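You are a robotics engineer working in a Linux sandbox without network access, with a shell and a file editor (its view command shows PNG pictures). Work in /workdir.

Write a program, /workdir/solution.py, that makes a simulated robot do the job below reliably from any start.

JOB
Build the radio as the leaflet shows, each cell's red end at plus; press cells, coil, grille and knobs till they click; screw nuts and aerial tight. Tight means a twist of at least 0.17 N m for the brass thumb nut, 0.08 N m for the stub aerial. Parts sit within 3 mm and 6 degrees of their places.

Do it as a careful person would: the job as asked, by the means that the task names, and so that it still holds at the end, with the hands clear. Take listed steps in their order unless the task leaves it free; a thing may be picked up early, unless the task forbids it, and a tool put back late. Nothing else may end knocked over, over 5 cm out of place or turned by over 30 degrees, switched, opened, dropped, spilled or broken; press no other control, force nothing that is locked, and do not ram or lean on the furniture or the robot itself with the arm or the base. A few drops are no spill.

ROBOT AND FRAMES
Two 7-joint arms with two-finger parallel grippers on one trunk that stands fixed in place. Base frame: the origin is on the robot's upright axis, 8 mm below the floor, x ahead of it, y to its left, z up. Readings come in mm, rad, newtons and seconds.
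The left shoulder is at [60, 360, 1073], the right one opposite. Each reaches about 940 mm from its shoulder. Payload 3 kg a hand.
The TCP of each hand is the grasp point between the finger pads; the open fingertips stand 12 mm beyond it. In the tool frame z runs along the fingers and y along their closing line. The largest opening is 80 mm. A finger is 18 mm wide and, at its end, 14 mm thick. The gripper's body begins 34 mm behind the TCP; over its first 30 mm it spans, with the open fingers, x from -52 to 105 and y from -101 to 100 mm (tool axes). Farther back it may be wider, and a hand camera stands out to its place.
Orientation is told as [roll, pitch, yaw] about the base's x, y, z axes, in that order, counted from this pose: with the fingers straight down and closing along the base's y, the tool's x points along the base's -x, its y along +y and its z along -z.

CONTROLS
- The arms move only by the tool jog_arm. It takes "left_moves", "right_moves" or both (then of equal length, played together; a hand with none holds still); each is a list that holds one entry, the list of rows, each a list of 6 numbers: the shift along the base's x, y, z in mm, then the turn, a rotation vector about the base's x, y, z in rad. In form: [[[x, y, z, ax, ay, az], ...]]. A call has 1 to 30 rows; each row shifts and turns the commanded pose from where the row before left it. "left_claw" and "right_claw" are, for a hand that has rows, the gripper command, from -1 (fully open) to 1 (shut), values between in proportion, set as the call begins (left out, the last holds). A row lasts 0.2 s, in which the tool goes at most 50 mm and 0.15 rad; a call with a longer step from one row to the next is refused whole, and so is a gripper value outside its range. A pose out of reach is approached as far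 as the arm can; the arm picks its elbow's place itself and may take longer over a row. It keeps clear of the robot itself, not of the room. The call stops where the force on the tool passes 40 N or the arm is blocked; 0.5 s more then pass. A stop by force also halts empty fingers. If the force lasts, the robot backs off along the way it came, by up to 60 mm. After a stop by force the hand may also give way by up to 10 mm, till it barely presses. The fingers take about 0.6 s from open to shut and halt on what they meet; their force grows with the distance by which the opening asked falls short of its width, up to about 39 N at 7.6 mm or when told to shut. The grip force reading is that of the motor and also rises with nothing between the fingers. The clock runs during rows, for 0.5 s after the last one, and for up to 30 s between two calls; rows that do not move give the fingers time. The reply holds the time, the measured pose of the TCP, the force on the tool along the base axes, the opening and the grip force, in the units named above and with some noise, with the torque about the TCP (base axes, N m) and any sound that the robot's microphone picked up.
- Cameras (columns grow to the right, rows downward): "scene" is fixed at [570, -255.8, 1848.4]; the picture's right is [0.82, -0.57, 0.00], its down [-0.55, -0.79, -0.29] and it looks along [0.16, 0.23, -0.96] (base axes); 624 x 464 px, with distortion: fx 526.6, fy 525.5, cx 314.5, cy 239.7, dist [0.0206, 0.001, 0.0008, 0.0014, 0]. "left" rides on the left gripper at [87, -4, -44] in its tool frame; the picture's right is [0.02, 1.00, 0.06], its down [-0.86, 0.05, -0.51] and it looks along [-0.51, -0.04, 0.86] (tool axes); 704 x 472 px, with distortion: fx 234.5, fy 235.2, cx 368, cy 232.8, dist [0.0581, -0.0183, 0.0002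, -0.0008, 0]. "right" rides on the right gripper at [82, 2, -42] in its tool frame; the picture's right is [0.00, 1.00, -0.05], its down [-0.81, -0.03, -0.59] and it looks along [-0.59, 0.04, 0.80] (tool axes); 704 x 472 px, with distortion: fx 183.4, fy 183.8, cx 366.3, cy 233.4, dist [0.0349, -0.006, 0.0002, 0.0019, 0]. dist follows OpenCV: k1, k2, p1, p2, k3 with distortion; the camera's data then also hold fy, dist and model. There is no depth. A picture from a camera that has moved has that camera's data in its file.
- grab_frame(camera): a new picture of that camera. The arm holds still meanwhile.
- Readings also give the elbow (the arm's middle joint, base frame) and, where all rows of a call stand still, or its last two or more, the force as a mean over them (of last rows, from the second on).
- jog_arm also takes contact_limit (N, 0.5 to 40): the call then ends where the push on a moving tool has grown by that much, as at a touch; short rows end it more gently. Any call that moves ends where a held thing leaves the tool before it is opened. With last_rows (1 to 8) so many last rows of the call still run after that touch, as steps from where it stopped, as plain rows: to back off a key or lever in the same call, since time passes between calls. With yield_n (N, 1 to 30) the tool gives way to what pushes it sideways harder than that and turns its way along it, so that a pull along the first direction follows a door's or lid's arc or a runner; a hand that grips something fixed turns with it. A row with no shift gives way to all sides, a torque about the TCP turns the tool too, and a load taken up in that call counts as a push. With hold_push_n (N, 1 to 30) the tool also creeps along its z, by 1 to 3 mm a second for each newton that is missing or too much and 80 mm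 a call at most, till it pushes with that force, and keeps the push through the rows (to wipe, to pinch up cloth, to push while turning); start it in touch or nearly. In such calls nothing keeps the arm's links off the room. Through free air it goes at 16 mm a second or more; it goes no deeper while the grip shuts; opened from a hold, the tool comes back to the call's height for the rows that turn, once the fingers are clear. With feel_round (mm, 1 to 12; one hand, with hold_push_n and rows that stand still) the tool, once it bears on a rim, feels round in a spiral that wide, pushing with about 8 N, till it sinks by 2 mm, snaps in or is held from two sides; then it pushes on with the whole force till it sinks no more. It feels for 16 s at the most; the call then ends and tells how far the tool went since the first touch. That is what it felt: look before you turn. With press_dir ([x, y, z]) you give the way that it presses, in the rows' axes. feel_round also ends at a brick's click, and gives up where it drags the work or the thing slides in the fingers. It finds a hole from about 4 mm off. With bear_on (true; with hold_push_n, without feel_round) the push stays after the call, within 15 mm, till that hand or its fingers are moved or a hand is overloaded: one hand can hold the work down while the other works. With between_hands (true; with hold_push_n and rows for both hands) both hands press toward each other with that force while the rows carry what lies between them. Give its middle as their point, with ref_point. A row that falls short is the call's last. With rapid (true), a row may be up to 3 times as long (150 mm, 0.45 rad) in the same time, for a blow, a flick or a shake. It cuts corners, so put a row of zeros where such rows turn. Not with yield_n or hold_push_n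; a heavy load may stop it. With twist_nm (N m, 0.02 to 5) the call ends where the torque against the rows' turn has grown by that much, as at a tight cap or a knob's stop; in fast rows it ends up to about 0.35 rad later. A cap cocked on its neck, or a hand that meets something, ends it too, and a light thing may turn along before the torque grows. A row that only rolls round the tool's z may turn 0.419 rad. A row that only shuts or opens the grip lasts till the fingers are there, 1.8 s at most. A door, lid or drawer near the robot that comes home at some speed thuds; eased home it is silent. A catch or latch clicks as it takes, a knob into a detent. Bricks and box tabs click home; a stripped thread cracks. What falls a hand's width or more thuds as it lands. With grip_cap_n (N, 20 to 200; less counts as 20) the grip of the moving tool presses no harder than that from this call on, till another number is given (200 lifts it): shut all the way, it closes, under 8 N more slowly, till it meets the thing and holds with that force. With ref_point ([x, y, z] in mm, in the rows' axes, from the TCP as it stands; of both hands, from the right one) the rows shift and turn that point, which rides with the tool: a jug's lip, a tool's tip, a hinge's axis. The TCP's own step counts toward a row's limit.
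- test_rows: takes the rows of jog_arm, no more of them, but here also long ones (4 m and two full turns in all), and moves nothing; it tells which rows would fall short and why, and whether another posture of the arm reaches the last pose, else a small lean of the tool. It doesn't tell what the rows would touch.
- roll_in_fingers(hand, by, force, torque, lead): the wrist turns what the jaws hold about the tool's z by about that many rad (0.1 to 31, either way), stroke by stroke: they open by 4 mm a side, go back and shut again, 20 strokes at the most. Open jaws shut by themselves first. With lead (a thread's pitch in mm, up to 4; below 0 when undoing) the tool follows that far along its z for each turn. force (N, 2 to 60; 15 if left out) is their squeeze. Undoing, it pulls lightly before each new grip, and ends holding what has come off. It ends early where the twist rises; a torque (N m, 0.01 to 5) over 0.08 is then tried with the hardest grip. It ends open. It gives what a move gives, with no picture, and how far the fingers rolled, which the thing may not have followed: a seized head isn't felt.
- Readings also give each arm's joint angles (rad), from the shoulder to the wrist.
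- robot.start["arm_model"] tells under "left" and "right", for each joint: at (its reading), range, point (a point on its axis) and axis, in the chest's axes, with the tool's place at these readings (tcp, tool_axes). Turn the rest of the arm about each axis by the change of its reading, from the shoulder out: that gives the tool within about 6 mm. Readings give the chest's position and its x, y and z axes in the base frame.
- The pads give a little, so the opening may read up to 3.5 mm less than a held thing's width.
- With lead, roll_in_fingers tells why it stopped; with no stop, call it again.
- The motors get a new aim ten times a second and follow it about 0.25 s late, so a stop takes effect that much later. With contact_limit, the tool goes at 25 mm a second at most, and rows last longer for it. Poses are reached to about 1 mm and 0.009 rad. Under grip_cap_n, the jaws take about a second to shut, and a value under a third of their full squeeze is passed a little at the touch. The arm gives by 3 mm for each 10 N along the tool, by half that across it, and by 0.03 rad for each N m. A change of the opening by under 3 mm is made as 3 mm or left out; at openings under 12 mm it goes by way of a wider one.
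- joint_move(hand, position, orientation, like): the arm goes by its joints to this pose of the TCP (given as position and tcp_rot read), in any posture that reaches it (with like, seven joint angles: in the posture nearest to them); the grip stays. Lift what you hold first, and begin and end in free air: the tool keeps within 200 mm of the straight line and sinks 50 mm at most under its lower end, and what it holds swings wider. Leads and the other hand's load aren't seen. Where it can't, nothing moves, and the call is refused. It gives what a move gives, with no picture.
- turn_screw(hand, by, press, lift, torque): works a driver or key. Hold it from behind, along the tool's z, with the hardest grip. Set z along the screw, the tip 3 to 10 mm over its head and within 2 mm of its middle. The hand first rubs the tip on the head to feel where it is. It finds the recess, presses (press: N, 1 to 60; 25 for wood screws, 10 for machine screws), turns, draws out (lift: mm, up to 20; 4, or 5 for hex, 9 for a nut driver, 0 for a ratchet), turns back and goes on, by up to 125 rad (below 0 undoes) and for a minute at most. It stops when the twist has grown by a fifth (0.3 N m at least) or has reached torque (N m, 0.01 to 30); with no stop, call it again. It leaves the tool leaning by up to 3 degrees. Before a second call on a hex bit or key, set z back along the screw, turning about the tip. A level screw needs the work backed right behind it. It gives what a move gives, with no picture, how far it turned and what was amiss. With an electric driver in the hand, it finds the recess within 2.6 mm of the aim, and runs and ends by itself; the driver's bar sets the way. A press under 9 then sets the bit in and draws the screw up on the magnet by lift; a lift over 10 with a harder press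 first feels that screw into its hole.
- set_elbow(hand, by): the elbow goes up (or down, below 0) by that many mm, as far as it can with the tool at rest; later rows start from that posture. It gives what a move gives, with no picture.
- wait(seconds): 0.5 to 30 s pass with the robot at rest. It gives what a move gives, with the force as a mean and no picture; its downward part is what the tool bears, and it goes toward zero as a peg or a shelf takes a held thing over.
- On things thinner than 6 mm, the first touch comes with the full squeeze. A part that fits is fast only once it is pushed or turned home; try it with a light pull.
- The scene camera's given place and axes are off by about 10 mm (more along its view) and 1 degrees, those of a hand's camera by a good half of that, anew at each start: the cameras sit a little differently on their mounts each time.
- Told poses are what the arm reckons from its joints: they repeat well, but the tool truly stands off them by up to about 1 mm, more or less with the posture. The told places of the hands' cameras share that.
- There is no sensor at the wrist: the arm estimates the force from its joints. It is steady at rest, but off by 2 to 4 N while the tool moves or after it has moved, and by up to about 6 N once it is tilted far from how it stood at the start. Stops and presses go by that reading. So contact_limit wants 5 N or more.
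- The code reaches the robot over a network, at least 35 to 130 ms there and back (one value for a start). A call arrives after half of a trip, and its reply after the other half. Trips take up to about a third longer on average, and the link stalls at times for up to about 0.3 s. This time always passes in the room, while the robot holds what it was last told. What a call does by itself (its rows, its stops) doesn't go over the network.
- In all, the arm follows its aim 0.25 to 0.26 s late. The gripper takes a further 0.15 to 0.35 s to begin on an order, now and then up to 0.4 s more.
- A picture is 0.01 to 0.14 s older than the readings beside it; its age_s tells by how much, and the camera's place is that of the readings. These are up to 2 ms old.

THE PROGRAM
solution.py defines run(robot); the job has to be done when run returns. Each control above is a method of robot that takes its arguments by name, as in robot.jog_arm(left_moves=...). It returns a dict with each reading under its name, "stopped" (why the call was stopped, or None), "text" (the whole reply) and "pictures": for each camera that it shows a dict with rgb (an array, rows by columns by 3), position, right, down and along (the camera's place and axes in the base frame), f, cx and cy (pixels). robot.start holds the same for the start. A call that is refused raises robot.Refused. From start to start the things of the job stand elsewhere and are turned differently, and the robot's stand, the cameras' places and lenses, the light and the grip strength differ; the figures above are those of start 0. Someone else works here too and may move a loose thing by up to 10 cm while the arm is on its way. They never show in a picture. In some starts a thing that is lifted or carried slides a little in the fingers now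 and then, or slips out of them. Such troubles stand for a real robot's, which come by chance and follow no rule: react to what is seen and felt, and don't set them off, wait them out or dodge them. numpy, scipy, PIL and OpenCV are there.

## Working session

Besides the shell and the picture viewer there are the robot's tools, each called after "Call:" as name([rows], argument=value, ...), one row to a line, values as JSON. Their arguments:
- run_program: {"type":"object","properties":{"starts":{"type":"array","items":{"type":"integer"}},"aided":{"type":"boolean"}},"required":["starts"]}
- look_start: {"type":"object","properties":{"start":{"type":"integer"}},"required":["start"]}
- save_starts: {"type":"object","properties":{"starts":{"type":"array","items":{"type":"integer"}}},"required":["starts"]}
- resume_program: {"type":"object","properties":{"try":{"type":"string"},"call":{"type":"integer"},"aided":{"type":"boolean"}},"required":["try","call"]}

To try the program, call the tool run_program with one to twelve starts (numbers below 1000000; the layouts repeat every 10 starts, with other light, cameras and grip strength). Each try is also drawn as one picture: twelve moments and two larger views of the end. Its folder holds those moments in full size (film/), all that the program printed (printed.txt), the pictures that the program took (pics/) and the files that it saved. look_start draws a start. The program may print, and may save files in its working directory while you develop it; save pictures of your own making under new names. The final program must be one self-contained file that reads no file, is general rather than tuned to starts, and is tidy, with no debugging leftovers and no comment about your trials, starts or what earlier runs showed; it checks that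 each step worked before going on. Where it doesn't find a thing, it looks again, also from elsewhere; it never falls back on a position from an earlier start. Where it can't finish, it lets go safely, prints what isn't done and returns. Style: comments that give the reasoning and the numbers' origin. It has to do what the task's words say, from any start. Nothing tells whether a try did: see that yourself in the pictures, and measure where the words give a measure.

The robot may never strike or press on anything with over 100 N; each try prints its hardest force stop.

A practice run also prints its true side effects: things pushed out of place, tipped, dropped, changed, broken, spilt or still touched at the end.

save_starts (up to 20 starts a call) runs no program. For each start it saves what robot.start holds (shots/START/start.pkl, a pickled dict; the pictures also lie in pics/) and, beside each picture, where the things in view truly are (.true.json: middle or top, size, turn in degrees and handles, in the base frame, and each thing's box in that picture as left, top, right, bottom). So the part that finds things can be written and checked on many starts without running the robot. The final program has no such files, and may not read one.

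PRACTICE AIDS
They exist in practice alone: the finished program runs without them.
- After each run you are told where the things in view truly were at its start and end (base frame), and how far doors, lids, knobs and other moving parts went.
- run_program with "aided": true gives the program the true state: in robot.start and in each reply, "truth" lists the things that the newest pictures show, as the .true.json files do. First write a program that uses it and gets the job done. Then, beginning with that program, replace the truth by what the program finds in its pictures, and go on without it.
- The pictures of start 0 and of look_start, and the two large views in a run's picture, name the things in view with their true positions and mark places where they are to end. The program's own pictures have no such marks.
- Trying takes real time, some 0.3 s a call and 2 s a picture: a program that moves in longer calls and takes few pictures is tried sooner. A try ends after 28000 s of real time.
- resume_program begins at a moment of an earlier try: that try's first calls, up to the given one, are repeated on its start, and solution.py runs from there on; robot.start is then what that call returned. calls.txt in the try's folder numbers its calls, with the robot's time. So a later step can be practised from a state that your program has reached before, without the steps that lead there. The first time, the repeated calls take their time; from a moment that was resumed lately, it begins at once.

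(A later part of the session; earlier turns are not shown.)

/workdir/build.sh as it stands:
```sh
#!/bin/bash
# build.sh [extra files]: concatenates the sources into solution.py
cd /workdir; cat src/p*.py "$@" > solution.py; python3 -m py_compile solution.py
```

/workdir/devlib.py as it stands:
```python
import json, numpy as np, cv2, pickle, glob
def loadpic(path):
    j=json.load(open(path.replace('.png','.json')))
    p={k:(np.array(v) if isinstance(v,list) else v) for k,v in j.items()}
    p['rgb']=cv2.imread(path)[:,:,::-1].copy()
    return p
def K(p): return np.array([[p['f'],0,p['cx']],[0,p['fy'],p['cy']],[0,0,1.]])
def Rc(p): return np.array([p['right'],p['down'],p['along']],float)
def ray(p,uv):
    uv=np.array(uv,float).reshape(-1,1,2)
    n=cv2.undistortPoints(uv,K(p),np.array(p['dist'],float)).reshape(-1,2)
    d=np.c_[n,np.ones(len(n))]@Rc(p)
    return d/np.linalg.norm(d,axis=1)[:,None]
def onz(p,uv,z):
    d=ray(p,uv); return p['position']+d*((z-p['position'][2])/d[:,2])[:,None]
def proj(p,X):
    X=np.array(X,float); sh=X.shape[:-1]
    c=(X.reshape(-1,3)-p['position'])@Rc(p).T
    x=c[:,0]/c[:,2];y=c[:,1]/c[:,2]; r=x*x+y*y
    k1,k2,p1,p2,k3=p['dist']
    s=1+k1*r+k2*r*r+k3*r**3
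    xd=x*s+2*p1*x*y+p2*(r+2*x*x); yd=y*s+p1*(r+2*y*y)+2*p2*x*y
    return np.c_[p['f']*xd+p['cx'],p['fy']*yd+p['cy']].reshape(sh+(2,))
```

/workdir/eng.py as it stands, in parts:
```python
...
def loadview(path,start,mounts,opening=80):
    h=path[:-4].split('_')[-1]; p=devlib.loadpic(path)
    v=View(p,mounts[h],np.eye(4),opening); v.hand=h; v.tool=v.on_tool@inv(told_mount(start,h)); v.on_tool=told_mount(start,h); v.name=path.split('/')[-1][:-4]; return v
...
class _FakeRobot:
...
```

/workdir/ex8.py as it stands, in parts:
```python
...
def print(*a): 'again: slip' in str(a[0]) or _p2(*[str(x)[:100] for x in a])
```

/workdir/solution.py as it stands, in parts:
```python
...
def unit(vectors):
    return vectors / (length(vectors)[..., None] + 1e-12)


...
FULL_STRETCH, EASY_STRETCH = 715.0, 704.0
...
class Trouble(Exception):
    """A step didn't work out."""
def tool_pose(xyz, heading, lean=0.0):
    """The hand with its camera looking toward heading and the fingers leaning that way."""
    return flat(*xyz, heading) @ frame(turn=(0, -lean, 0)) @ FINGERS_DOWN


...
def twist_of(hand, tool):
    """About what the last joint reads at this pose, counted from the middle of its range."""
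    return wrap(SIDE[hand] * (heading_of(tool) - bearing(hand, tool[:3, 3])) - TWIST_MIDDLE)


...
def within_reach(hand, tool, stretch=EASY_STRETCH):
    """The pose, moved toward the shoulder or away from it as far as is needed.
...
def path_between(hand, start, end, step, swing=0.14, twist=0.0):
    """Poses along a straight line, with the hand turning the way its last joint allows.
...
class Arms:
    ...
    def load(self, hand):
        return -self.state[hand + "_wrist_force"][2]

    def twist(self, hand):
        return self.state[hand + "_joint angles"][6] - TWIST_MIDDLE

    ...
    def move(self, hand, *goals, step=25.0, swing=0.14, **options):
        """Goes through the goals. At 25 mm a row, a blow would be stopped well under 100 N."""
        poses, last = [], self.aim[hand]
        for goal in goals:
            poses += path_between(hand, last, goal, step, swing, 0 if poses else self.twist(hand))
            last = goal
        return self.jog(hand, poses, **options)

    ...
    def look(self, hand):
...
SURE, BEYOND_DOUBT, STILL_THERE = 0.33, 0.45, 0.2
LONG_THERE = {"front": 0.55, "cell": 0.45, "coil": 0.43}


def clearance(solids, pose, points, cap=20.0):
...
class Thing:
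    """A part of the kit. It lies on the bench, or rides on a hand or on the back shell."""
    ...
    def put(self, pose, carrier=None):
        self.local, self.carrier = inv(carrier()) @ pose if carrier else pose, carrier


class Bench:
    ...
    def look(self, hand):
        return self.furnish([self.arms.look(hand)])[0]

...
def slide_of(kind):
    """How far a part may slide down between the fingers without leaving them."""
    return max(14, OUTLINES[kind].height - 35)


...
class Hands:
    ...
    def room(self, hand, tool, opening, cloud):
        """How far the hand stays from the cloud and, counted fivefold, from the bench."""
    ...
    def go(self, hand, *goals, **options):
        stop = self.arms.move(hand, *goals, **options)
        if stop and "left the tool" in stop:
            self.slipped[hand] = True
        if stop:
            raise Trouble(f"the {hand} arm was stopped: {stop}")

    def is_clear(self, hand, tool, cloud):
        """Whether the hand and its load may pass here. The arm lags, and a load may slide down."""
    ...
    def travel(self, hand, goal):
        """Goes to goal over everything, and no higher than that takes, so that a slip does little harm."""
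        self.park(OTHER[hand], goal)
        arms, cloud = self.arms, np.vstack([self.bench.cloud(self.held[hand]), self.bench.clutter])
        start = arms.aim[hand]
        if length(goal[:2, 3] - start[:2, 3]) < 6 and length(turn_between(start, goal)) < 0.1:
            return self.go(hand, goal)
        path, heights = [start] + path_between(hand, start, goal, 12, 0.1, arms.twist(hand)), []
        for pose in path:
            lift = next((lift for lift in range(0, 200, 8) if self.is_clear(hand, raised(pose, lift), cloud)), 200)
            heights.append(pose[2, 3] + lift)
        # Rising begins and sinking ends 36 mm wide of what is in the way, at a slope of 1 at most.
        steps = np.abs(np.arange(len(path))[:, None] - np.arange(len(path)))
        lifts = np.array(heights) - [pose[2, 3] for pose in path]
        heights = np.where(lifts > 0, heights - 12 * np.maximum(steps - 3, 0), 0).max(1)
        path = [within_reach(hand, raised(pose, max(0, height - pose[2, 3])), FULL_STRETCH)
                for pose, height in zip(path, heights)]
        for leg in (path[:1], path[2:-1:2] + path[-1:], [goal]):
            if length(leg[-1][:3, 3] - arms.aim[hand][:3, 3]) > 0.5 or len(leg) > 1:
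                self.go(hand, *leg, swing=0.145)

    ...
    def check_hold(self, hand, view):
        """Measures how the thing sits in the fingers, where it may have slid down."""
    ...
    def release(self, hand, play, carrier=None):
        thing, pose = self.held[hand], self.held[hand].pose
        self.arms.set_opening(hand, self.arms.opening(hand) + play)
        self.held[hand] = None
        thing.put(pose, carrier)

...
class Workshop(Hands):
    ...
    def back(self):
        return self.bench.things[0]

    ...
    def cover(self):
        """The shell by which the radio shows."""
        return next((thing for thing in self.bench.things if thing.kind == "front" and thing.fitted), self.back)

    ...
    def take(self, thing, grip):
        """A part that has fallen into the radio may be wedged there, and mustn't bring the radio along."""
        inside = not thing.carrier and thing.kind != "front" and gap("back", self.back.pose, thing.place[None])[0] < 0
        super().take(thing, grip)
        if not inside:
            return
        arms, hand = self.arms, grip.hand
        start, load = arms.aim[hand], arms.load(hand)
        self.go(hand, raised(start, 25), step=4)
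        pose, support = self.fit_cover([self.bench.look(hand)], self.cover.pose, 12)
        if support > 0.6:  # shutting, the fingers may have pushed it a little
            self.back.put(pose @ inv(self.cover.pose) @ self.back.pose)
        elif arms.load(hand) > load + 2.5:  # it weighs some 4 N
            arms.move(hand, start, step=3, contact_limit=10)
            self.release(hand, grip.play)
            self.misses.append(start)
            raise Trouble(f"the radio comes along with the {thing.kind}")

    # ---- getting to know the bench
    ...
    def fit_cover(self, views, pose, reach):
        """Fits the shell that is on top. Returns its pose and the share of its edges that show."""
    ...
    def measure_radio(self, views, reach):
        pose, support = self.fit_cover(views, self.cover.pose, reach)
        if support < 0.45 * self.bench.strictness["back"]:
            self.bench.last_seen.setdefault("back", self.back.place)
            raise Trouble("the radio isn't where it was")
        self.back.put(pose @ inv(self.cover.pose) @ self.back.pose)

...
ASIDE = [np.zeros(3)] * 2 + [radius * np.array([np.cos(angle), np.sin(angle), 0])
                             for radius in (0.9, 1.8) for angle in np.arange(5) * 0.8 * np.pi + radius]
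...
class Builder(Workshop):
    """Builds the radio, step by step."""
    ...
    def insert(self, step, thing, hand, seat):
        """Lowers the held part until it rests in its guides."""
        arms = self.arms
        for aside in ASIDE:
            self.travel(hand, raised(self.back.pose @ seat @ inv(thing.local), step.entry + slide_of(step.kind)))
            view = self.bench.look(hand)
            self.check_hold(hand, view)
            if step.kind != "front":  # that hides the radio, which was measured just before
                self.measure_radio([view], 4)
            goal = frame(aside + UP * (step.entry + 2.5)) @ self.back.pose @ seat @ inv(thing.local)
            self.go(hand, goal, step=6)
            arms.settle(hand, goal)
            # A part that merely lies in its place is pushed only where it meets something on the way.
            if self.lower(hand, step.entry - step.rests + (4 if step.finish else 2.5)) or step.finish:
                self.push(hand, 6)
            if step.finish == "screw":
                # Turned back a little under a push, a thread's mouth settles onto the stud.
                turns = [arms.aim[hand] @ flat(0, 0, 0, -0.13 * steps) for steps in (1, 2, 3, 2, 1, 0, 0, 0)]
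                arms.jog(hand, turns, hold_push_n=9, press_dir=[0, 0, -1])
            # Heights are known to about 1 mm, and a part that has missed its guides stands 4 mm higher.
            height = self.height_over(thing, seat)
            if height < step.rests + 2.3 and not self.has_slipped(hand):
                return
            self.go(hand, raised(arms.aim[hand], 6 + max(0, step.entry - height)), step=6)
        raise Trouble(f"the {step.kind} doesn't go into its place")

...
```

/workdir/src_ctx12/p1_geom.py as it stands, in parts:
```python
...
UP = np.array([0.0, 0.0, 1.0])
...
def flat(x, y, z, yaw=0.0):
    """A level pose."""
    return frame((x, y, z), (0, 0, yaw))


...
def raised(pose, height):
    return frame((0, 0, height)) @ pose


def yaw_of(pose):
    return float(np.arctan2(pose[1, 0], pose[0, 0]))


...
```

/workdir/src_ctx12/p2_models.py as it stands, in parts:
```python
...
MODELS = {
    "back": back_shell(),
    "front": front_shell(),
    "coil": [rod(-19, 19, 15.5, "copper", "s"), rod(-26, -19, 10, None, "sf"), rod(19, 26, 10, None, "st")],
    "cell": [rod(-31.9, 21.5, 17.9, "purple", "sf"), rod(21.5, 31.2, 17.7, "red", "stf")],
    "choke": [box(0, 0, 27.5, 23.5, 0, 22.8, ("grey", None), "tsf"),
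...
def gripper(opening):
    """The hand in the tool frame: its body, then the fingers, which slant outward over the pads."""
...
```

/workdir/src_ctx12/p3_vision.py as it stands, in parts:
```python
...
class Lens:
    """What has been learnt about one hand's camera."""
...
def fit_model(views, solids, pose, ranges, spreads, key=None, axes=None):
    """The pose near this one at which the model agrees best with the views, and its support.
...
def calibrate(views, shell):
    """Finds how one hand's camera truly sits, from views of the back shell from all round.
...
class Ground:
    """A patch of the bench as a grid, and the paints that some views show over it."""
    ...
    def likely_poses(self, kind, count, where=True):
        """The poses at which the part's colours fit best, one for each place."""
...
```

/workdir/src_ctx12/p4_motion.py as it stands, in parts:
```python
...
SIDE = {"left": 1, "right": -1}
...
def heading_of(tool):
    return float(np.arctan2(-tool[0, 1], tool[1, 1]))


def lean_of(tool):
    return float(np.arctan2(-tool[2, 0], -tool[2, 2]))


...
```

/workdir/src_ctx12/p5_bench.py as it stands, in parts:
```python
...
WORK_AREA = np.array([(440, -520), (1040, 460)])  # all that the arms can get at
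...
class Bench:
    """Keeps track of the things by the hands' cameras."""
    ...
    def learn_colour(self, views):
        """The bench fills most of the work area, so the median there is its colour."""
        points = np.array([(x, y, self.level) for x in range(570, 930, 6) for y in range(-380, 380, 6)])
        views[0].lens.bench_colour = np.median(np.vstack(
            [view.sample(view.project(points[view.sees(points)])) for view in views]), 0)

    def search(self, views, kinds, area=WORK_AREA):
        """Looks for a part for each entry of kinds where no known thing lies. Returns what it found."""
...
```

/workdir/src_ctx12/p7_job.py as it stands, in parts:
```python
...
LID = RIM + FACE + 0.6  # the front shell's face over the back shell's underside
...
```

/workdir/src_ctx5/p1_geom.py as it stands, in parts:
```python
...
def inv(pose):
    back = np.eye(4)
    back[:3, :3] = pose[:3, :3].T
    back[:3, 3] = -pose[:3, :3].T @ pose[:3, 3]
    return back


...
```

View /tmp/a.png

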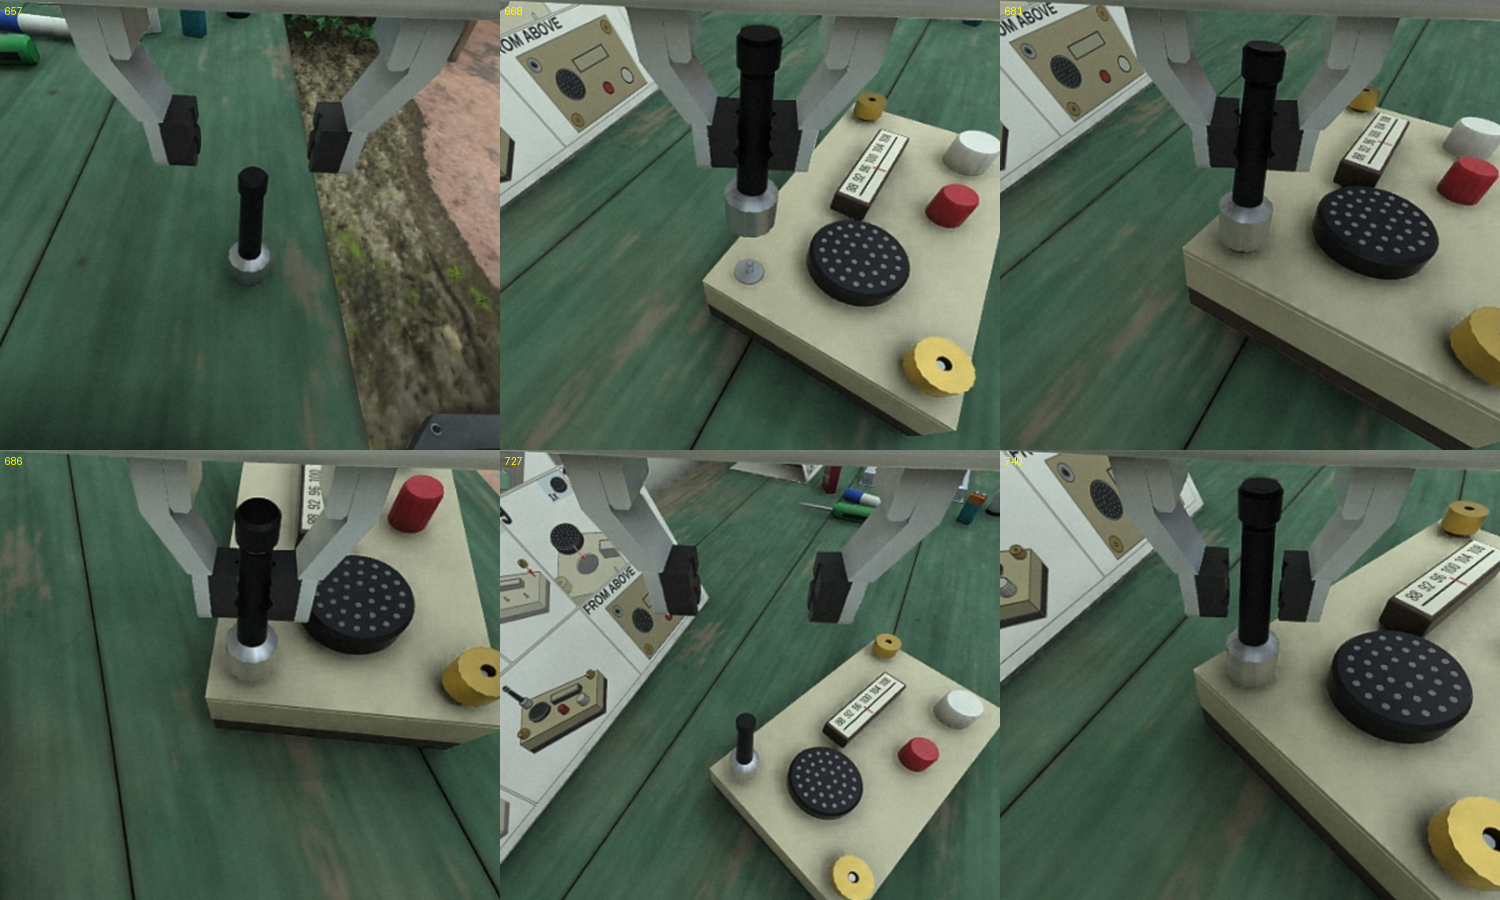

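```bash
cd /workdir; python3 - <<'E'
from PIL import Image, ImageDraw
import json
ns=['541','551','557','586','590','599']
W=Image.new('RGB',(1500,900))
for i,n in enumerate(ns):
    m=Image.open(f'/workdir/runs/055_start1908/pics/{n}_left.png').crop((168,90,568,450)).resize((500,450),Image.LANCZOS).rotate(180)
    ImageDraw.Draw(m).text((5,5),n,fill='yellow'); W.paste(m,(500*(i%3),450*(i//3)))
    j=json.load(open(f'/workdir/runs/055_start1908/pics/{n}_left.json')); print(n,j['position'],j['along'])
W.save('/tmp/a.png')
E
grep -n "def slide_of" -A6 solution.py; grep -v "jog_arm$\|grab_frame$" runs/055_start1908/calls.txt; cat multi.py; cat ex8.py
```

```text
541 [848.3, 229.7, 810.3] [-0.2787, -0.4657, -0.8399]
551 [647.8, 159.5, 849.8] [0.2429, -0.4873, -0.8388]
557 [847.3, 227.9, 810.5] [-0.2674, -0.4546, -0.8497]
586 [826.1, 238.4, 880.3] [-0.1535, -0.5172, -0.842]
590 [825.9, 238.8, 810.7] [-0.1538, -0.5172, -0.842]
599 [654.0, 158.5, 850.1] [0.136, -0.5243, -0.8407]
1435:def slide_of(kind):
1436-    """How far a part may slide down between the fingers without leaving them."""
1437-    return max(14, OUTLINES[kind].height - 35)
1438-
1439-
1440-def cheapest(options, cost):
1441-    """The option of the least cost and that cost; None if all are infinite."""
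394 662.6 s roll_in_fingers
404 739.4 s roll_in_fingers
410 758.9 s roll_in_fingers
441 868.0 s roll_in_fingers
451 944.7 s roll_in_fingers
456 965.7 s roll_in_fingers
665 1367.5 s roll_in_fingers
670 1429.3 s roll_in_fingers
import re,glob,sys
for d in sorted(sum((glob.glob(f'runs/{a}*') for a in sys.argv[1:]),[])):
    L=[l.strip() for l in open(d+'/log.txt') if l.startswith('   #')]
    for i,l in enumerate(L):
        m=re.search(r'INSERTED .* calls (\d+)',l)
        if m and int(m[1])>16:
            j=max(k for k in range(i) if ' took ' in L[k])
            print(d[5:],' | '.join(re.sub(r'^# \[\d+\] ','',x)[:44] if k else x[2:30] for k,x in enumerate(L[j:i]) if ' radio ' not in x))


# dev: lets parts go in mid-carry, to practise the recovery
_go=Hands.go; _ins=Builder.insert; DROP={}
def _insert(self,step,thing,hand,seat):
    if 'rng' not in DROP: DROP['rng']=np.random.default_rng(int(self.arms.robot.start['left_position'][0]*10)); DROP['done']=set()
    key=(step.kind,tuple(step.seat[:2,3])); DROP['now']=key not in DROP['done'] and DROP['rng'].random()<CHANCE.get(step.kind,0); DROP['done'].add(key)
    try: return _ins(self,step,thing,hand,seat)
    finally: DROP['now']=False
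def _go2(self,hand,*goals,**o):
    if DROP.get('now') and len(goals)>1 and self.held[hand]:
        DROP['now']=False; k=DROP['rng'].integers(1,len(goals)+1); _go(self,hand,*goals[:k],**o)
        print('DROP',self.held[hand].kind,'%d/%d'%(k,len(goals)))
        self.arms.move(hand,*(goals[k:k+3] or [raised(goals[-1],.1)]),**o,**{hand+'_claw':float(max(-1,1-(self.arms.opening(hand)+14)/40))})
        self.arms.set_opening(hand,0); self.slipped[hand]=True; raise Trouble('slip')
    return _go(self,hand,*goals,**o)
Hands.go=_go2; Builder.insert=_insert
CHANCE={'coil':.7,'cell':.5,'choke':.7,'speaker':.7,'green board':.7,'blue board':.7,'front':.6,'nut':.5,'grille':.7,'red knob':.7,'white knob':.7,'aerial':.8}
_p2=print
def print(*a): 'again: slip' in str(a[0]) or _p2(*[str(x)[:100] for x in a])
```

View /tmp/a.png

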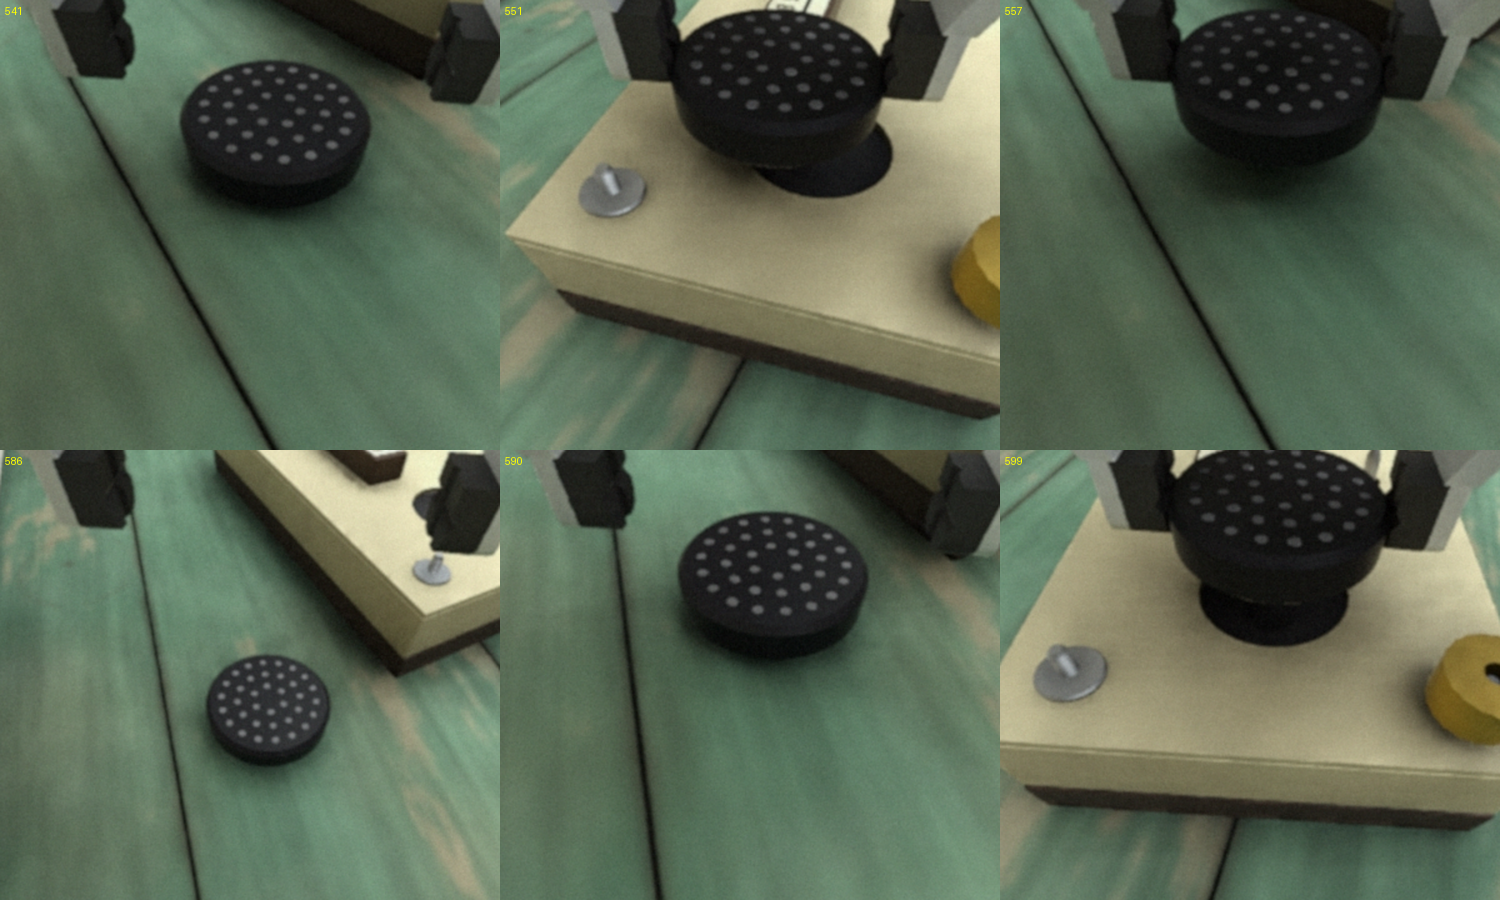

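```bash
cd /workdir; python3 - <<'E'
import re,glob,numpy as np
for d in sorted(glob.glob('runs/02[348]_*')+glob.glob('runs/050_*')):
    step=''
    for l in open(d+'/log.txt'):
        m=re.search(r'STEP (.*) cpu',l)
        if m: step=m[1]
        m=re.search(r'# \[(\d+)\] radio (\[.*\])',l)
        if m and step and np.linalg.norm(eval(m[2]))>2.5: print(d[5:],step,l.strip())
E
grep -n "GOAL\|take grille" runs/050_start1708/log.txt runs/028_start1208/log.txt; python3 multi.py 050 028 | cut -c1-330
```

```text
023_start9 aerial # [585] radio [4.3, -1.0, -0.1] 0.49
023_start9 aerial # [594] radio [0.2, 3.6, 0.1] 0.87
024_start1105 red knob # [592] radio [0.4, -3.7, 0.1] 0.94
024_start1105 white knob # [625] radio [0.4, 2.7, -0.1] 0.85
028_start1200 red knob # [495] radio [-0.1, -3.3, -0.1] 0.9
028_start1205 red knob # [606] radio [0.2, -2.9, 0.3] 0.95
028_start1205 white knob # [638] radio [-0.3, 2.6, -0.0] 0.84
028_start1206 nut # [437] radio [-2.1, -2.0, -0.0] 0.88
028_start1206 aerial # [589] radio [2.9, -0.4, -0.4] 0.93
runs/050_start1708/log.txt:51:   # [47] GOAL back [708.0, 21.0, 727.0] -> [698.0, 15.0, 727.0]
runs/050_start1708/log.txt:576:   # [418] take grille left [837.0, 111.0, 726.0] lean -0.3 -0.3 [0.0, 0.0, 17.0]
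runs/050_start1708/log.txt:606:   # [441] take grille left [795.0, 195.0, 727.0] lean -0.0 -0.0 [0.0, 0.0, 19.0]
runs/028_start1208/log.txt:52:   # [48] GOAL back [708.0, 22.0, 727.0] -> [698.0, 15.0, 727.0]
runs/028_start1208/log.txt:569:   # [411] take grille left [836.0, 112.0, 726.0] lean -0.3 -0.3 [0.0, 0.0, 17.0]
runs/028_start1208/log.txt:598:   # [433] take grille left [795.0, 195.0, 727.0] lean -0.0 -0.0 [0.0, 0.0, 19.0]
028_start1208 [77] took 15.3 14.5 | hold [-0.1, 0.1, -0.0] [0.001, 0.0, -0.005]  | height coil [-0.4, -0.6, 8.1] | hold [-0.1, -0.1, -0.0] [0.0, 0.0, 0.004] [0 | height coil [-0.6, -0.5, 7.4] | hold [-0.1, 0.1, 0.3] [-0.003, -0.001, -0.00 | height coil [0.1, -0.9, 0.6]
028_start1219 [175] took 17.3 16.6 | hold [-2.3, -0.2, 4.3] [-0.015, 0.004, 0.006 | height cell [-0.1, 0.4, 9.5] | hold [-0.1, 0.1, -0.0] [0.002, -0.0, -0.001] | height cell [0.2, 0.5, 9.1] | hold [-0.2, -0.1, 0.1] [0.005, -0.001, 0.001 | hold [-0.1, 0.1, -0.1] [0.003, -0.001, 0.001 | height cell [0.8, 0.2, 8.1]
050_start1700 [464] took 56 54.1 | hold [0.1, 0.0, -0.5] [-0.012, -0.003, -0.0] | height grille [0.4, 0.2, 4.0] | hold [0.2, -0.1, 2.6] [-0.01, -0.003, 0.0] [ | height grille [0.3, 0.3, 1.5]
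050_start1708 [78] took 15.3 14.6 | hold [-0.1, -0.1, -0.0] [0.001, 0.0, 0.002]  | height coil [-0.8, -0.0, 7.8] | hold [-0.0, -0.2, 0.1] [0.0, 0.0, 0.005] [0. | height coil [-0.2, -0.5, 1.1]
050_start1708 [376] took 25 22.5 | hold [0.4, 0.0, 3.6] [-0.0, 0.0, -0.0] [0.23 | height nut [-0.7, -1.0, 10.9] | hold [0.2, -0.2, -0.1] [-0.001, 0.0, 0.0] [0 | height nut [-0.8, -0.4, 6.0]
050_start1709 [755] took 11.5 10.8 | hold [-0.0, -0.4, 27.6] [-0.002, -0.001, -0. | height aerial [0.8, -1.9, 11.4] | hold [-0.9, 1.2, 6.8] [-0.004, -0.006, -0.00 | height aerial [0.6, -1.3, 4.6]
```

```bash
cd /workdir; cat > recal.py <<'E'
# views of a clean run, with cameras calibrated again offline
from eng import *
def cleanviews(run):
    d=glob.glob(f'/workdir/runs/{run}*')[0]; start=int(d.split('start')[1])
    lenses={h:Lens() for h in SIDE}
    P=sorted([p for p in glob.glob(d+'/pics/*.png') if '/000_' not in p],key=lambda p:int(p.split('/')[-1].split('_')[0]))
    class Lazy(dict):
        def __missing__(s,n):
            s[n]=loadview(next(p for p in P if int(p.split('/')[-1].split('_')[0])==n),start,lenses); return s[n]
    V=Lazy(); N=[int(p.split('/')[-1].split('_')[0]) for p in P]; F=[V[n] for n in N[:14]]
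    B=Bench(None); B.learn_colour(F[:3]); B.learn_colour(F[3:6])
    shell=Ground(F[:6],*WORK_AREA,B.level,8).likely_poses('back',1)[0]
    for h,views in (('right',[F[5]]+F[6:10]),('left',[F[2]]+F[10:14])):
        for _ in range(3):
            m,shell,s=calibrate(views,shell); lenses[h].mount=lenses[h].mount@m
    return V,N,shell
E
echo ok
```

```text
ok
```

Call:
save_starts(starts=[1903,1908])

```text
shots/1903: start.pkl, pics/000_scene.true.json, pics/000_right.true.json, pics/000_left.true.json
shots/1908: start.pkl, pics/000_scene.true.json, pics/000_right.true.json, pics/000_left.true.json
```

```bash
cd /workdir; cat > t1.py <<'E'
from recal import *
V,N,shell=cleanviews('055_start1908'); lv=shell[2,3]
front=flat(698,14,lv+15.6,yaw_of(shell))
for n in (509,516,519,529,538,541,551,586,599):
    v=V[n]; p,s=fit_model([v],MODELS['front'],front,(12,12,0,.1),(12,12,.5,.1)); print(n,v.hand,np.round(v.tool[:3,3]),round(heading_of(v.tool),2),round(lean_of(v.tool),2),np.round(p[:3,3],1),round(np.degrees(yaw_of(p)),1),round(s,2))
V,N,shell=cleanviews('055_start1903'); lv=shell[2,3]; front=raised(shell,15.6)
for n in (668,681,686):
    v=V[n]; v.hand_solids=gripper(11); level=flat(*v.tool[:3,3],heading_of(v.tool))
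    p,s=fit_model([v],MODELS['aerial'],flat(*(v.tool[:3,3]-UP*44)),(4,0,12,0,0,.25),(4,.5,8,.02,.05,.2),None,level)
    q,t=fit_model([v],MODELS['front'],front,(4,4,0,.03),(4,4,.5,.03))
    print(n,np.round(v.tool[:3,3],1),'aerial in tool',np.round((inv(v.tool)@p)[:3,3],1),round(s,2),'over seat',round(p[2,3]-lv-LID-2,1),'front',np.round(q[:3,3],1),round(t,2))
E
timeout 500 python3 -u t1.py
```

```text
509 right [767. -77. 789.] 1.24 -0.0 [696.4  12.3 743.6] -79.1 0.65
516 left [839. 113. 833.] 2.88 -0.3 [696.5  13.7 743.5] -78.7 0.92
519 left [836. 113. 764.] 2.87 -0.3 [695.8  13.6 742.9] -78.8 0.82
529 left [796. 151. 759.] 1.27 -0.3 [689.2   6.3 743.2] -75.0 0.83
538 left [795. 150. 835.] -2.12 -0.0 [689.9   7.1 743.6] -75.2 0.92
541 left [796. 153. 765.] -2.12 -0.0 [688.1   6.3 742.9] -75.2 0.86
551 left [685.  74. 805.] -1.12 -0.0 [689.    7.  743.1] -75.2 0.72
586 left [795. 151. 835.] -1.86 -0.01 [689.5   6.9 743.2] -75.2 0.88
599 left [673.  67. 805.] -1.33 -0.0 [689.    7.3 743.2] -75.2 0.73
668 [724.5 142.2 869.1] aerial in tool [ 1.9 -0.2 42.4] 0.78 over seat 44.8 front [670.9  43.9 751.3] 0.8
681 [723.6 143.8 863.4] aerial in tool [-6.6  0.4 54.3] 0.41 over seat 27.1 front [673.2  42.3 751.4] 0.31
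686 [797.1 152.5 830.1] aerial in tool [-20.    0.6  46.3] 0.58 over seat -1.2 front [673.6  45.9 751.5] 0.18
```

```bash
cd /workdir; sed -n 903,966p solution.py; sed -n 1448,1481p solution.py; cat > t2.py <<'E'
from eng import *
B=Builder(_FakeRobot()); B.bench.level=727.5
B.bench.things=[Thing('back',flat(696,13.7,727.5,np.radians(-78.8))),Thing('front',flat(696,13.7,743.1,np.radians(-78.8)))]
cloud=B.bench.cloud(); a=tool_pose((836,113,759),2.87,-.3); b=tool_pose((796,151,759),1.27,-.3)
for p in path_between('left',a,b,12,.1,twist_of('left',a))[::3]:
    q=within_reach('left',p,FULL_STRETCH); print(np.round(p[:3,3]),round(heading_of(p),2),np.round(q[:3,3]-p[:3,3]),round(B.room('left',p,54,cloud),1),round(B.room('left',q,54,cloud),1))
E
timeout 100 python3 -u t2.py
```

```text
def wrist_of(hand, tool):
    axis = tool[:3, 2]
    joint = tool[:3, 3] - WRIST_BACK * axis
    outward = joint - SHOULDER[hand]
    return joint - WRIST_ASIDE * unit(outward - axis * (outward @ axis))


def stretch_of(hand, tool):
    return length(wrist_of(hand, tool) - SHOULDER[hand])


def posture_of(hand, tool):
    """About what the second and the sixth joint read, from the long links' lengths and crooks in the arm model."""
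    wrist, upper, fore = wrist_of(hand, tool) - SHOULDER[hand], 326.6, 392.8
    slope, span = np.arccos(unit(wrist)[2]), length(wrist)
    at_shoulder, at_wrist = (np.arccos(np.clip((one ** 2 + span ** 2 - other ** 2) / (2 * one * span), -1, 1))
                             for one, other in ((upper, fore), (fore, upper)))
    outward = np.arctan2(tool[:2, 2] @ unit(wrist[:2]), -tool[2, 2])
    return slope - at_shoulder - 0.255, np.pi - slope - at_wrist - 0.212 - outward


def in_reach(hand, tool, stretch=EASY_STRETCH):
    return (330 < stretch_of(hand, tool) < stretch and abs(twist_of(hand, tool)) < TWIST_RANGE
            and (tool[2, 2] < -0.99 or posture_of(hand, tool)[1] > LEAST_BEND))


def within_reach(hand, tool, stretch=EASY_STRETCH):
    """The pose, moved toward the shoulder or away from it as far as is needed.

    With the upper arm upright, two joints share an axis and can wind each other to their ends.
    """
    tool = tool.copy()
    for _ in range(100):
        way = int(posture_of(hand, tool)[0] < 0.2) - int(stretch_of(hand, tool) >= stretch)
        if not way:
            break
        tool[:2, 3] += 3 * way * unit(tool[:2, 3] - SHOULDER[hand][:2])
    return tool


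def path_between(hand, start, end, step, swing=0.14, twist=0.0):
    """Poses along a straight line, with the hand turning the way its last joint allows.

    The two ends of that joint's range give nearly the same pose; twist, its reading at the start, tells them apart.
    """
    before, after = heading_of(start), heading_of(end)
    turn = (SIDE[hand] * (twist_of(hand, end) - twist - wrap(twist_of(hand, start) - twist))
            + bearing(hand, end[:3, 3]) - bearing(hand, start[:3, 3]))
    if abs(wrap(after - before)) < 0.3:
        turn = wrap(after - before)
    lean = turn_between(flat(0, 0, 0, -before) @ start, flat(0, 0, 0, -after) @ end)
    shift = end[:3, 3] - start[:3, 3]
    count = int(np.ceil(max(length(shift) / step, (abs(turn) + length(lean)) / swing, 1e-6)))
    poses = []
    for share in np.arange(1, count + 1) / count:
        pose = flat(0, 0, 0, before + share * turn) @ frame(turn=share * lean) @ flat(0, 0, 0, -before) @ start
        pose[:3, 3] = start[:3, 3] + share * shift
        poses.append(pose)
    return poses


class Arms:
    """Both arms with their cameras. Rows count from the commanded pose, so that is kept."""

    def __init__(self, robot):
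        self.arms = Arms(robot)
        self.bench = Bench(self.arms)
        self.held = {hand: None for hand in SIDE}
        self.stance = {hand: UPRIGHT for hand in SIDE}
        self.slipped = {hand: False for hand in SIDE}
        self.home = {}  # for each kind, where such a part last stood on the bench
        self.misses = []  # poses in which the fingers got no hold

    # ---- choosing poses

    def room(self, hand, tool, opening, cloud):
        """How far the hand stays from the cloud and, counted fivefold, from the bench."""
        over_bench = apply(tool, hand_corners(round(opening)))[:, 2].min() - self.bench.level
        room = clearance(whole_hand(opening), tool, cloud, min(12, 5 * over_bench)) if over_bench > 0 else 0
        # A leaning hand brings the wrist's housing down. Its place is less sure, so its room counts half.
        if room > 0 and tool[2, 2] > -0.95:
            wrist = wrist_of(hand, tool)
            inward = SIDE[hand] * unit(np.cross(wrist - tool[:3, 3], tool[:3, 2]))
            for middle in (wrist + span * inward - abs(span) * WRIST_DIP * UP for span in WRIST_SPAN):
                nearest = length(cloud - middle).min(initial=middle[2] - self.bench.level)
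                room = min(room, (nearest - WRIST_RADIUS) / 2)
        return room

    def cost(self, hand, tool, opening, cloud, stretch=EASY_STRETCH):
        """How awkward a pose is; infinite where it can't be taken."""
        room = self.room(hand, tool, opening, cloud) if in_reach(hand, tool, stretch) else 0
        if room < 0.1:
            return np.inf
        crowded = 10 - clearance(whole_hand(opening), tool, self.bench.clutter, 10)
        return (12 / (room + 0.5) + 0.3 * crowded + max(0, stretch_of(hand, tool) - 690) / 8
                + 0.1 * twist_of(hand, tool) ** 2)
Traceback (most recent call last):
  File "/workdir/t2.py", line 2, in <module>
    B=Builder(_FakeRobot()); B.bench.level=727.5
              ^^^^^^^^^^
NameError: name '_FakeRobot' is not defined
```

```bash
cd /workdir; sed -i '1a from eng import _FakeRobot' t2.py; timeout 100 python3 -u t2.py
```

```text
[835. 114. 759.] 2.97 [0. 0. 0.] 12 12
[833. 116. 759.] -3.01 [0. 0. 0.] 12 12
[830. 119. 759.] -2.72 [0. 0. 0.] 12 12
[827. 121. 759.] -2.42 [0. 0. 0.] 12 12
[825. 124. 759.] -2.12 [0. 0. 0.] 12 12
[822. 126. 759.] -1.82 [-9.  3.  0.] 4.5 4.5
[820. 128. 759.] -1.52 [-23.   7.   0.] 11.5 0.7
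[817. 131. 759.] -1.22 [-34.  10.   0.] 12 -3.7
[815. 133. 759.] -0.92 [-43.  13.   0.] 12 -5.8
[812. 136. 759.] -0.62 [-49.  15.   0.] 12 -5.8
[810. 138. 759.] -0.32 [-49.  14.   0.] 12 -6.0
[807. 140. 759.] -0.03 [-43.  13.   0.] 12 2.9
[805. 143. 759.] 0.27 [-35.  10.   0.] 12 12
[802. 145. 759.] 0.57 [-20.   6.   0.] 12 12
[799. 148. 759.] 0.87 [-3.  1.  0.] 12 12
[797. 150. 759.] 1.17 [0. 0. 0.] 12 12
```

```bash
cd /workdir; python3 - <<'E'
import glob
def sub(a,b):
    hits=[f for f in glob.glob('src/p*.py') if a in open(f).read()]
    assert len(hits)==1,(a,hits)
    s=open(hits[0]).read(); assert s.count(a)==1
    open(hits[0],'w').write(s.replace(a,b))
sub('''            lift = next((lift for lift in range(0, 200, 8) if self.is_clear(hand, raised(pose, lift), cloud)), 200)
''','''            lift = next((lift for lift in range(0, 200, 8)
                         if self.is_clear(hand, within_reach(hand, raised(pose, lift), FULL_STRETCH), cloud)), 200)
''')
sub('''        """Goes through the goals. At 25 mm a row, a blow would be stopped well under 100 N."""
        poses, last = [], self.aim[hand]
        for goal in goals:
            poses += path_between(hand, last, goal, step, swing, 0 if poses else self.twist(hand))
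''','''        """Goes through the goals, at most step mm and swing rad a row."""
        poses, last = [], self.aim[hand]
        for goal in goals:
            # A stop acts 0.25 s late and the bench doesn't give way; at 13 mm a row, a blow stays far under 100 N.
            pace = min(step, 13) if unit(goal[:3, 3] - last[:3, 3])[2] < -0.6 else step
            poses += path_between(hand, last, goal, pace, swing, 0 if poses else self.twist(hand))
''')
sub('''        arms = self.arms
        for aside in ASIDE:
            self.travel(hand, raised(self.back.pose @ seat @ inv(thing.local), step.entry + slide_of(step.kind)))
            view = self.bench.look(hand)
            self.check_hold(hand, view)
            if step.kind != "front":  # that hides the radio, which was measured just before
                self.measure_radio([view], 4)
''','''        arms, lowest = self.arms, None
        for aside in ASIDE:
            self.travel(hand, raised(self.back.pose @ seat @ inv(thing.local), step.entry + slide_of(step.kind)))
            view = self.bench.look(hand)
            self.check_hold(hand, view)
            if step.kind != "front":  # that hides the radio, which was measured just before
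                # If the radio has risen with a part that seemed to have missed, that has caught after all.
                if lowest is not None and self.fit_cover([view], self.cover.pose, 4)[1] < RADIO_THERE:
                    self.undo_lift(hand, lowest, 6)
                    thing.put(raised(self.back.pose @ seat, step.rests), self.on_radio)
                    raise Trouble(f"the radio comes along with the {thing.kind}")
                self.measure_radio([view], 4)
''')
sub('''            self.go(hand, raised(arms.aim[hand], 6 + max(0, step.entry - height)), step=6)
''','''            lowest = arms.aim[hand]
            self.go(hand, raised(lowest, 6 + max(0, step.entry - height)), step=6)
''')
sub('''            arms.move(hand, start, step=3, contact_limit=10)
            self.release(hand, grip.play)
            self.misses.append(start)
            raise Trouble(f"the radio comes along with the {thing.kind}")
''','''            self.undo_lift(hand, start, grip.play)
            self.misses.append(start)
            raise Trouble(f"the radio comes along with the {thing.kind}")

    def undo_lift(self, hand, start, play):
        """Eases the radio, which hangs on the held part, back onto the bench and lets go."""
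        self.arms.move(hand, start, step=3, contact_limit=10)
        self.release(hand, play)
''')
sub('''        if support < 0.45 * self.bench.strictness["back"]:''','''        if support < RADIO_THERE * self.bench.strictness["back"]:''')
sub('''LONG_THERE = {"front": 0.55, "cell": 0.45, "coil": 0.43}
''','''LONG_THERE = {"front": 0.55, "cell": 0.45, "coil": 0.43}
RADIO_THERE = 0.45  # the radio in its place shows 0.65 or more of its edges, tipped or moved about 0.3
''')
E
cat > ex12.py <<'E'


# dev: makes the first try of a screwed part seem a miss
_ho=Builder.height_over; _in=Builder.insert; FAKE={}
def _insert(self,step,thing,hand,seat):
    key=(step.kind,tuple(step.seat[:2,3])); FAKE['on']=step.finish=='screw' and key not in FAKE; FAKE[key]=1
    return _in(self,step,thing,hand,seat)
def _height(self,thing,seat):
    if FAKE.get('on'): FAKE['on']=False; print('FAKE miss',thing.kind); return _ho(self,thing,seat)+4.5
    return _ho(self,thing,seat)
Builder.insert=_insert; Builder.height_over=_height
E
./build.sh; awk 'length>120' solution.py; ./build.sh devrun.py ex12.py
python3 - <<'E'
import re,glob,numpy as np
S=[]
for d in sorted(glob.glob('/workdir/runs/02[348]_*')+glob.glob('/workdir/runs/050_*')+glob.glob('/workdir/runs/042_*')):
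    L=[l for l in open(d+'/log.txt') if l.startswith('   #')]
    S+=[(float(b.split()[-1]),d[-13:],b.strip()) for a,b in zip(L,L[1:]) if '] hold ' in a and '] radio ' in b]
print(len(S),np.percentile([s[0] for s in S],[0,1,5,50])); print(*sorted(S)[:5],sep='\n')
E
```

```text
779 [0.49 0.73 0.77 0.88]
(0.49, 'ns/023_start9', '# [585] radio [4.3, -1.0, -0.1] 0.49')
(0.65, '024_start1101', '# [193] radio [-0.4, 0.8, 0.2] 0.65')
(0.65, '024_start1112', '# [231] radio [-0.1, 0.4, -0.5] 0.65')
(0.68, '042_start1504', '# [438] radio [0.0, 0.1, 0.2] 0.68')
(0.69, '050_start1705', '# [240] radio [0.4, -0.4, -0.0] 0.69')
```

Call:
run_program(starts=[1903,1908])

```text
start 1903: the program ran to its end; ended at 1459 s after 756 calls; force stops 1, the hardest at 40 N; side effects: none; picture: runs/057_start1903/film.png
truly, at the start (base frame, mm): radio back shell middle [669.0, 46.0, 764.0], turned -90.0 degrees; red choke middle [729.0, -127.0, 749.0], turned 85.0 degrees; round radio speaker middle [776.0, 247.0, 750.0], turned -75.0 degrees; blue radio board middle [767.0, 341.0, 760.0], turned -93.0 degrees; green radio board middle [890.0, 303.0, 760.0], turned -67.0 degrees; radio front shell middle [846.0, -239.0, 757.0], turned -82.0 degrees; copper aerial coil middle [684.0, 348.0, 743.0], turned 101.0 degrees; purple laptop cell middle [556.0, 332.0, 744.0], turned -86.0 degrees; purple laptop cell middle [565.0, 135.0, 744.0], turned 80.0 degrees; brass thumb nut middle [810.0, -52.0, 743.0], turned -110.0 degrees; brass thumb nut middle [627.0, -225.0, 743.0], turned -41.0 degrees; black speaker grille middle [817.0, 184.0, 743.0], turned -64.0 degrees; red radio knob middle [634.0, -152.0, 744.0], turned -97.0 degrees; white radio knob middle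 [670.0, 250.0, 744.0], turned -95.0 degrees; stub aerial middle [632.0, -297.0, 770.0], turned -121.0 degrees; porcelain lamp holder middle [697.0, 588.0, 750.0], turned -142.0 degrees
truly, at the end (base frame, mm): radio back shell middle [673.0, 44.0, 764.0], turned -88.0 degrees; radio front shell middle [673.0, 44.0, 773.0], turned -88.0 degrees; brass thumb nut middle [727.0, -57.0, 788.0], turned -138.0 degrees; brass thumb nut middle [618.0, 144.0, 788.0], turned -26.0 degrees; black speaker grille middle [671.0, 106.0, 785.0], turned -108.0 degrees; red radio knob middle [637.0, 31.0, 790.0], turned -80.0 degrees; white radio knob middle [639.0, -35.0, 790.0], turned -108.0 degrees; stub aerial middle [720.0, 145.0, 817.0], turned -85.0 degrees; round silver motor middle [633.0, -593.0, 762.0], turned -147.0 degrees; teal block battery middle [681.0, -522.0, 759.0], turned -20.0 degrees; porcelain lamp holder middle [697.0, 588.0, 750.0], turned -142.0 degrees; porcelain lamp holder middle [710.0, 687.0, 750.0], turned -83.0 degrees; white phone charger middle [746.0, -537.0, 749.0], turned -71.0 degrees; black lamp collar middle [778.0, 656.0, 750.0], turned -138.0 degrees; tall blue capacitor middle [814.0, -576.0, 756.0], turned -64.0 degrees; white pocket tray middle [810.0, -761.0, 746.0], turned -87.0 degrees
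[386] FAKE miss nut
[392] Trying again: the radio comes along with the nut.
[494] FAKE miss nut
[500] Trying again: the radio comes along with the nut.
[699] FAKE miss aerial
[705] Trying again: the radio comes along with the aerial.
[756] The radio is built.

start 1908: the program ran to its end; ended at 1598 s after 773 calls; force stops 0; side effects: none; picture: runs/057_start1908/film.png
truly, at the start (base frame, mm): radio back shell middle [708.0, 21.0, 755.0], turned -80.0 degrees; red choke middle [643.0, -170.0, 740.0], turned -92.0 degrees; round radio speaker middle [763.0, 207.0, 741.0], turned -92.0 degrees; blue radio board middle [880.0, 256.0, 751.0], turned -93.0 degrees; green radio board middle [816.0, 330.0, 751.0], turned -58.0 degrees; radio front shell middle [799.0, -242.0, 748.0], turned -84.0 degrees; copper aerial coil middle [577.0, -125.0, 734.0], turned -164.0 degrees; purple laptop cell middle [516.0, 265.0, 735.0], turned -85.0 degrees; purple laptop cell middle [641.0, 304.0, 735.0], turned -28.0 degrees; brass thumb nut middle [588.0, 163.0, 734.0], turned -69.0 degrees; brass thumb nut middle [566.0, -167.0, 734.0], turned -93.0 degrees; black speaker grille middle [837.0, 112.0, 734.0], turned -61.0 degrees; red radio knob middle [619.0, -253.0, 735.0], turned -101.0 degrees; white radio knob middle [629.0, 195.0, 735.0], turned -67.0 degrees; stub aerial middle [575.0, -283.0, 761.0], turned -117.0 degrees; green screwdriver middle [800.0, -446.0, 738.0], turned -6.0 degrees
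truly, at the end (base frame, mm): radio back shell middle [703.0, 17.0, 755.0], turned -77.0 degrees; radio front shell middle [703.0, 18.0, 764.0], turned -77.0 degrees; brass thumb nut middle [776.0, -71.0, 779.0], turned -80.0 degrees; brass thumb nut middle [630.0, 105.0, 779.0], turned -75.0 degrees; black speaker grille middle [689.0, 78.0, 776.0], turned -3.0 degrees; red radio knob middle [670.0, -2.0, 781.0], turned -88.0 degrees; white radio knob middle [685.0, -67.0, 781.0], turned -85.0 degrees; stub aerial middle [729.0, 126.0, 808.0], turned -86.0 degrees; round silver motor middle [585.0, -581.0, 753.0], turned -135.0 degrees; teal block battery middle [646.0, -559.0, 750.0], turned -70.0 degrees; porcelain lamp holder middle [643.0, 660.0, 741.0], turned -134.0 degrees; white phone charger middle [697.0, -531.0, 740.0], turned -69.0 degrees; porcelain lamp holder middle [721.0, 550.0, 741.0], turned -94.0 degrees; black lamp collar middle [737.0, 638.0, 741.0], turned -106.0 degrees; tall blue capacitor middle [805.0, -600.0, 747.0], turned -91.0 degrees; brown switch dome middle [815.0, 574.0, 739.0], turned -74.0 degrees
[103] Trying again: the left arm was stopped: stopped in row 7 (left hand): the held thing left the tool; the commanded pose is now the measured one.
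[178] Trying again: the left arm was stopped: stopped in row 1 (left hand): the held thing left the tool; the commanded pose is now the measured one.
[415] FAKE miss nut
[421] Trying again: the radio comes along with the nut.
[495] FAKE miss nut
[501] Trying again: the radio comes along with the nut.
[716] FAKE miss aerial
[722] Trying again: the radio comes along with the aerial.
[773] The radio is built.
```

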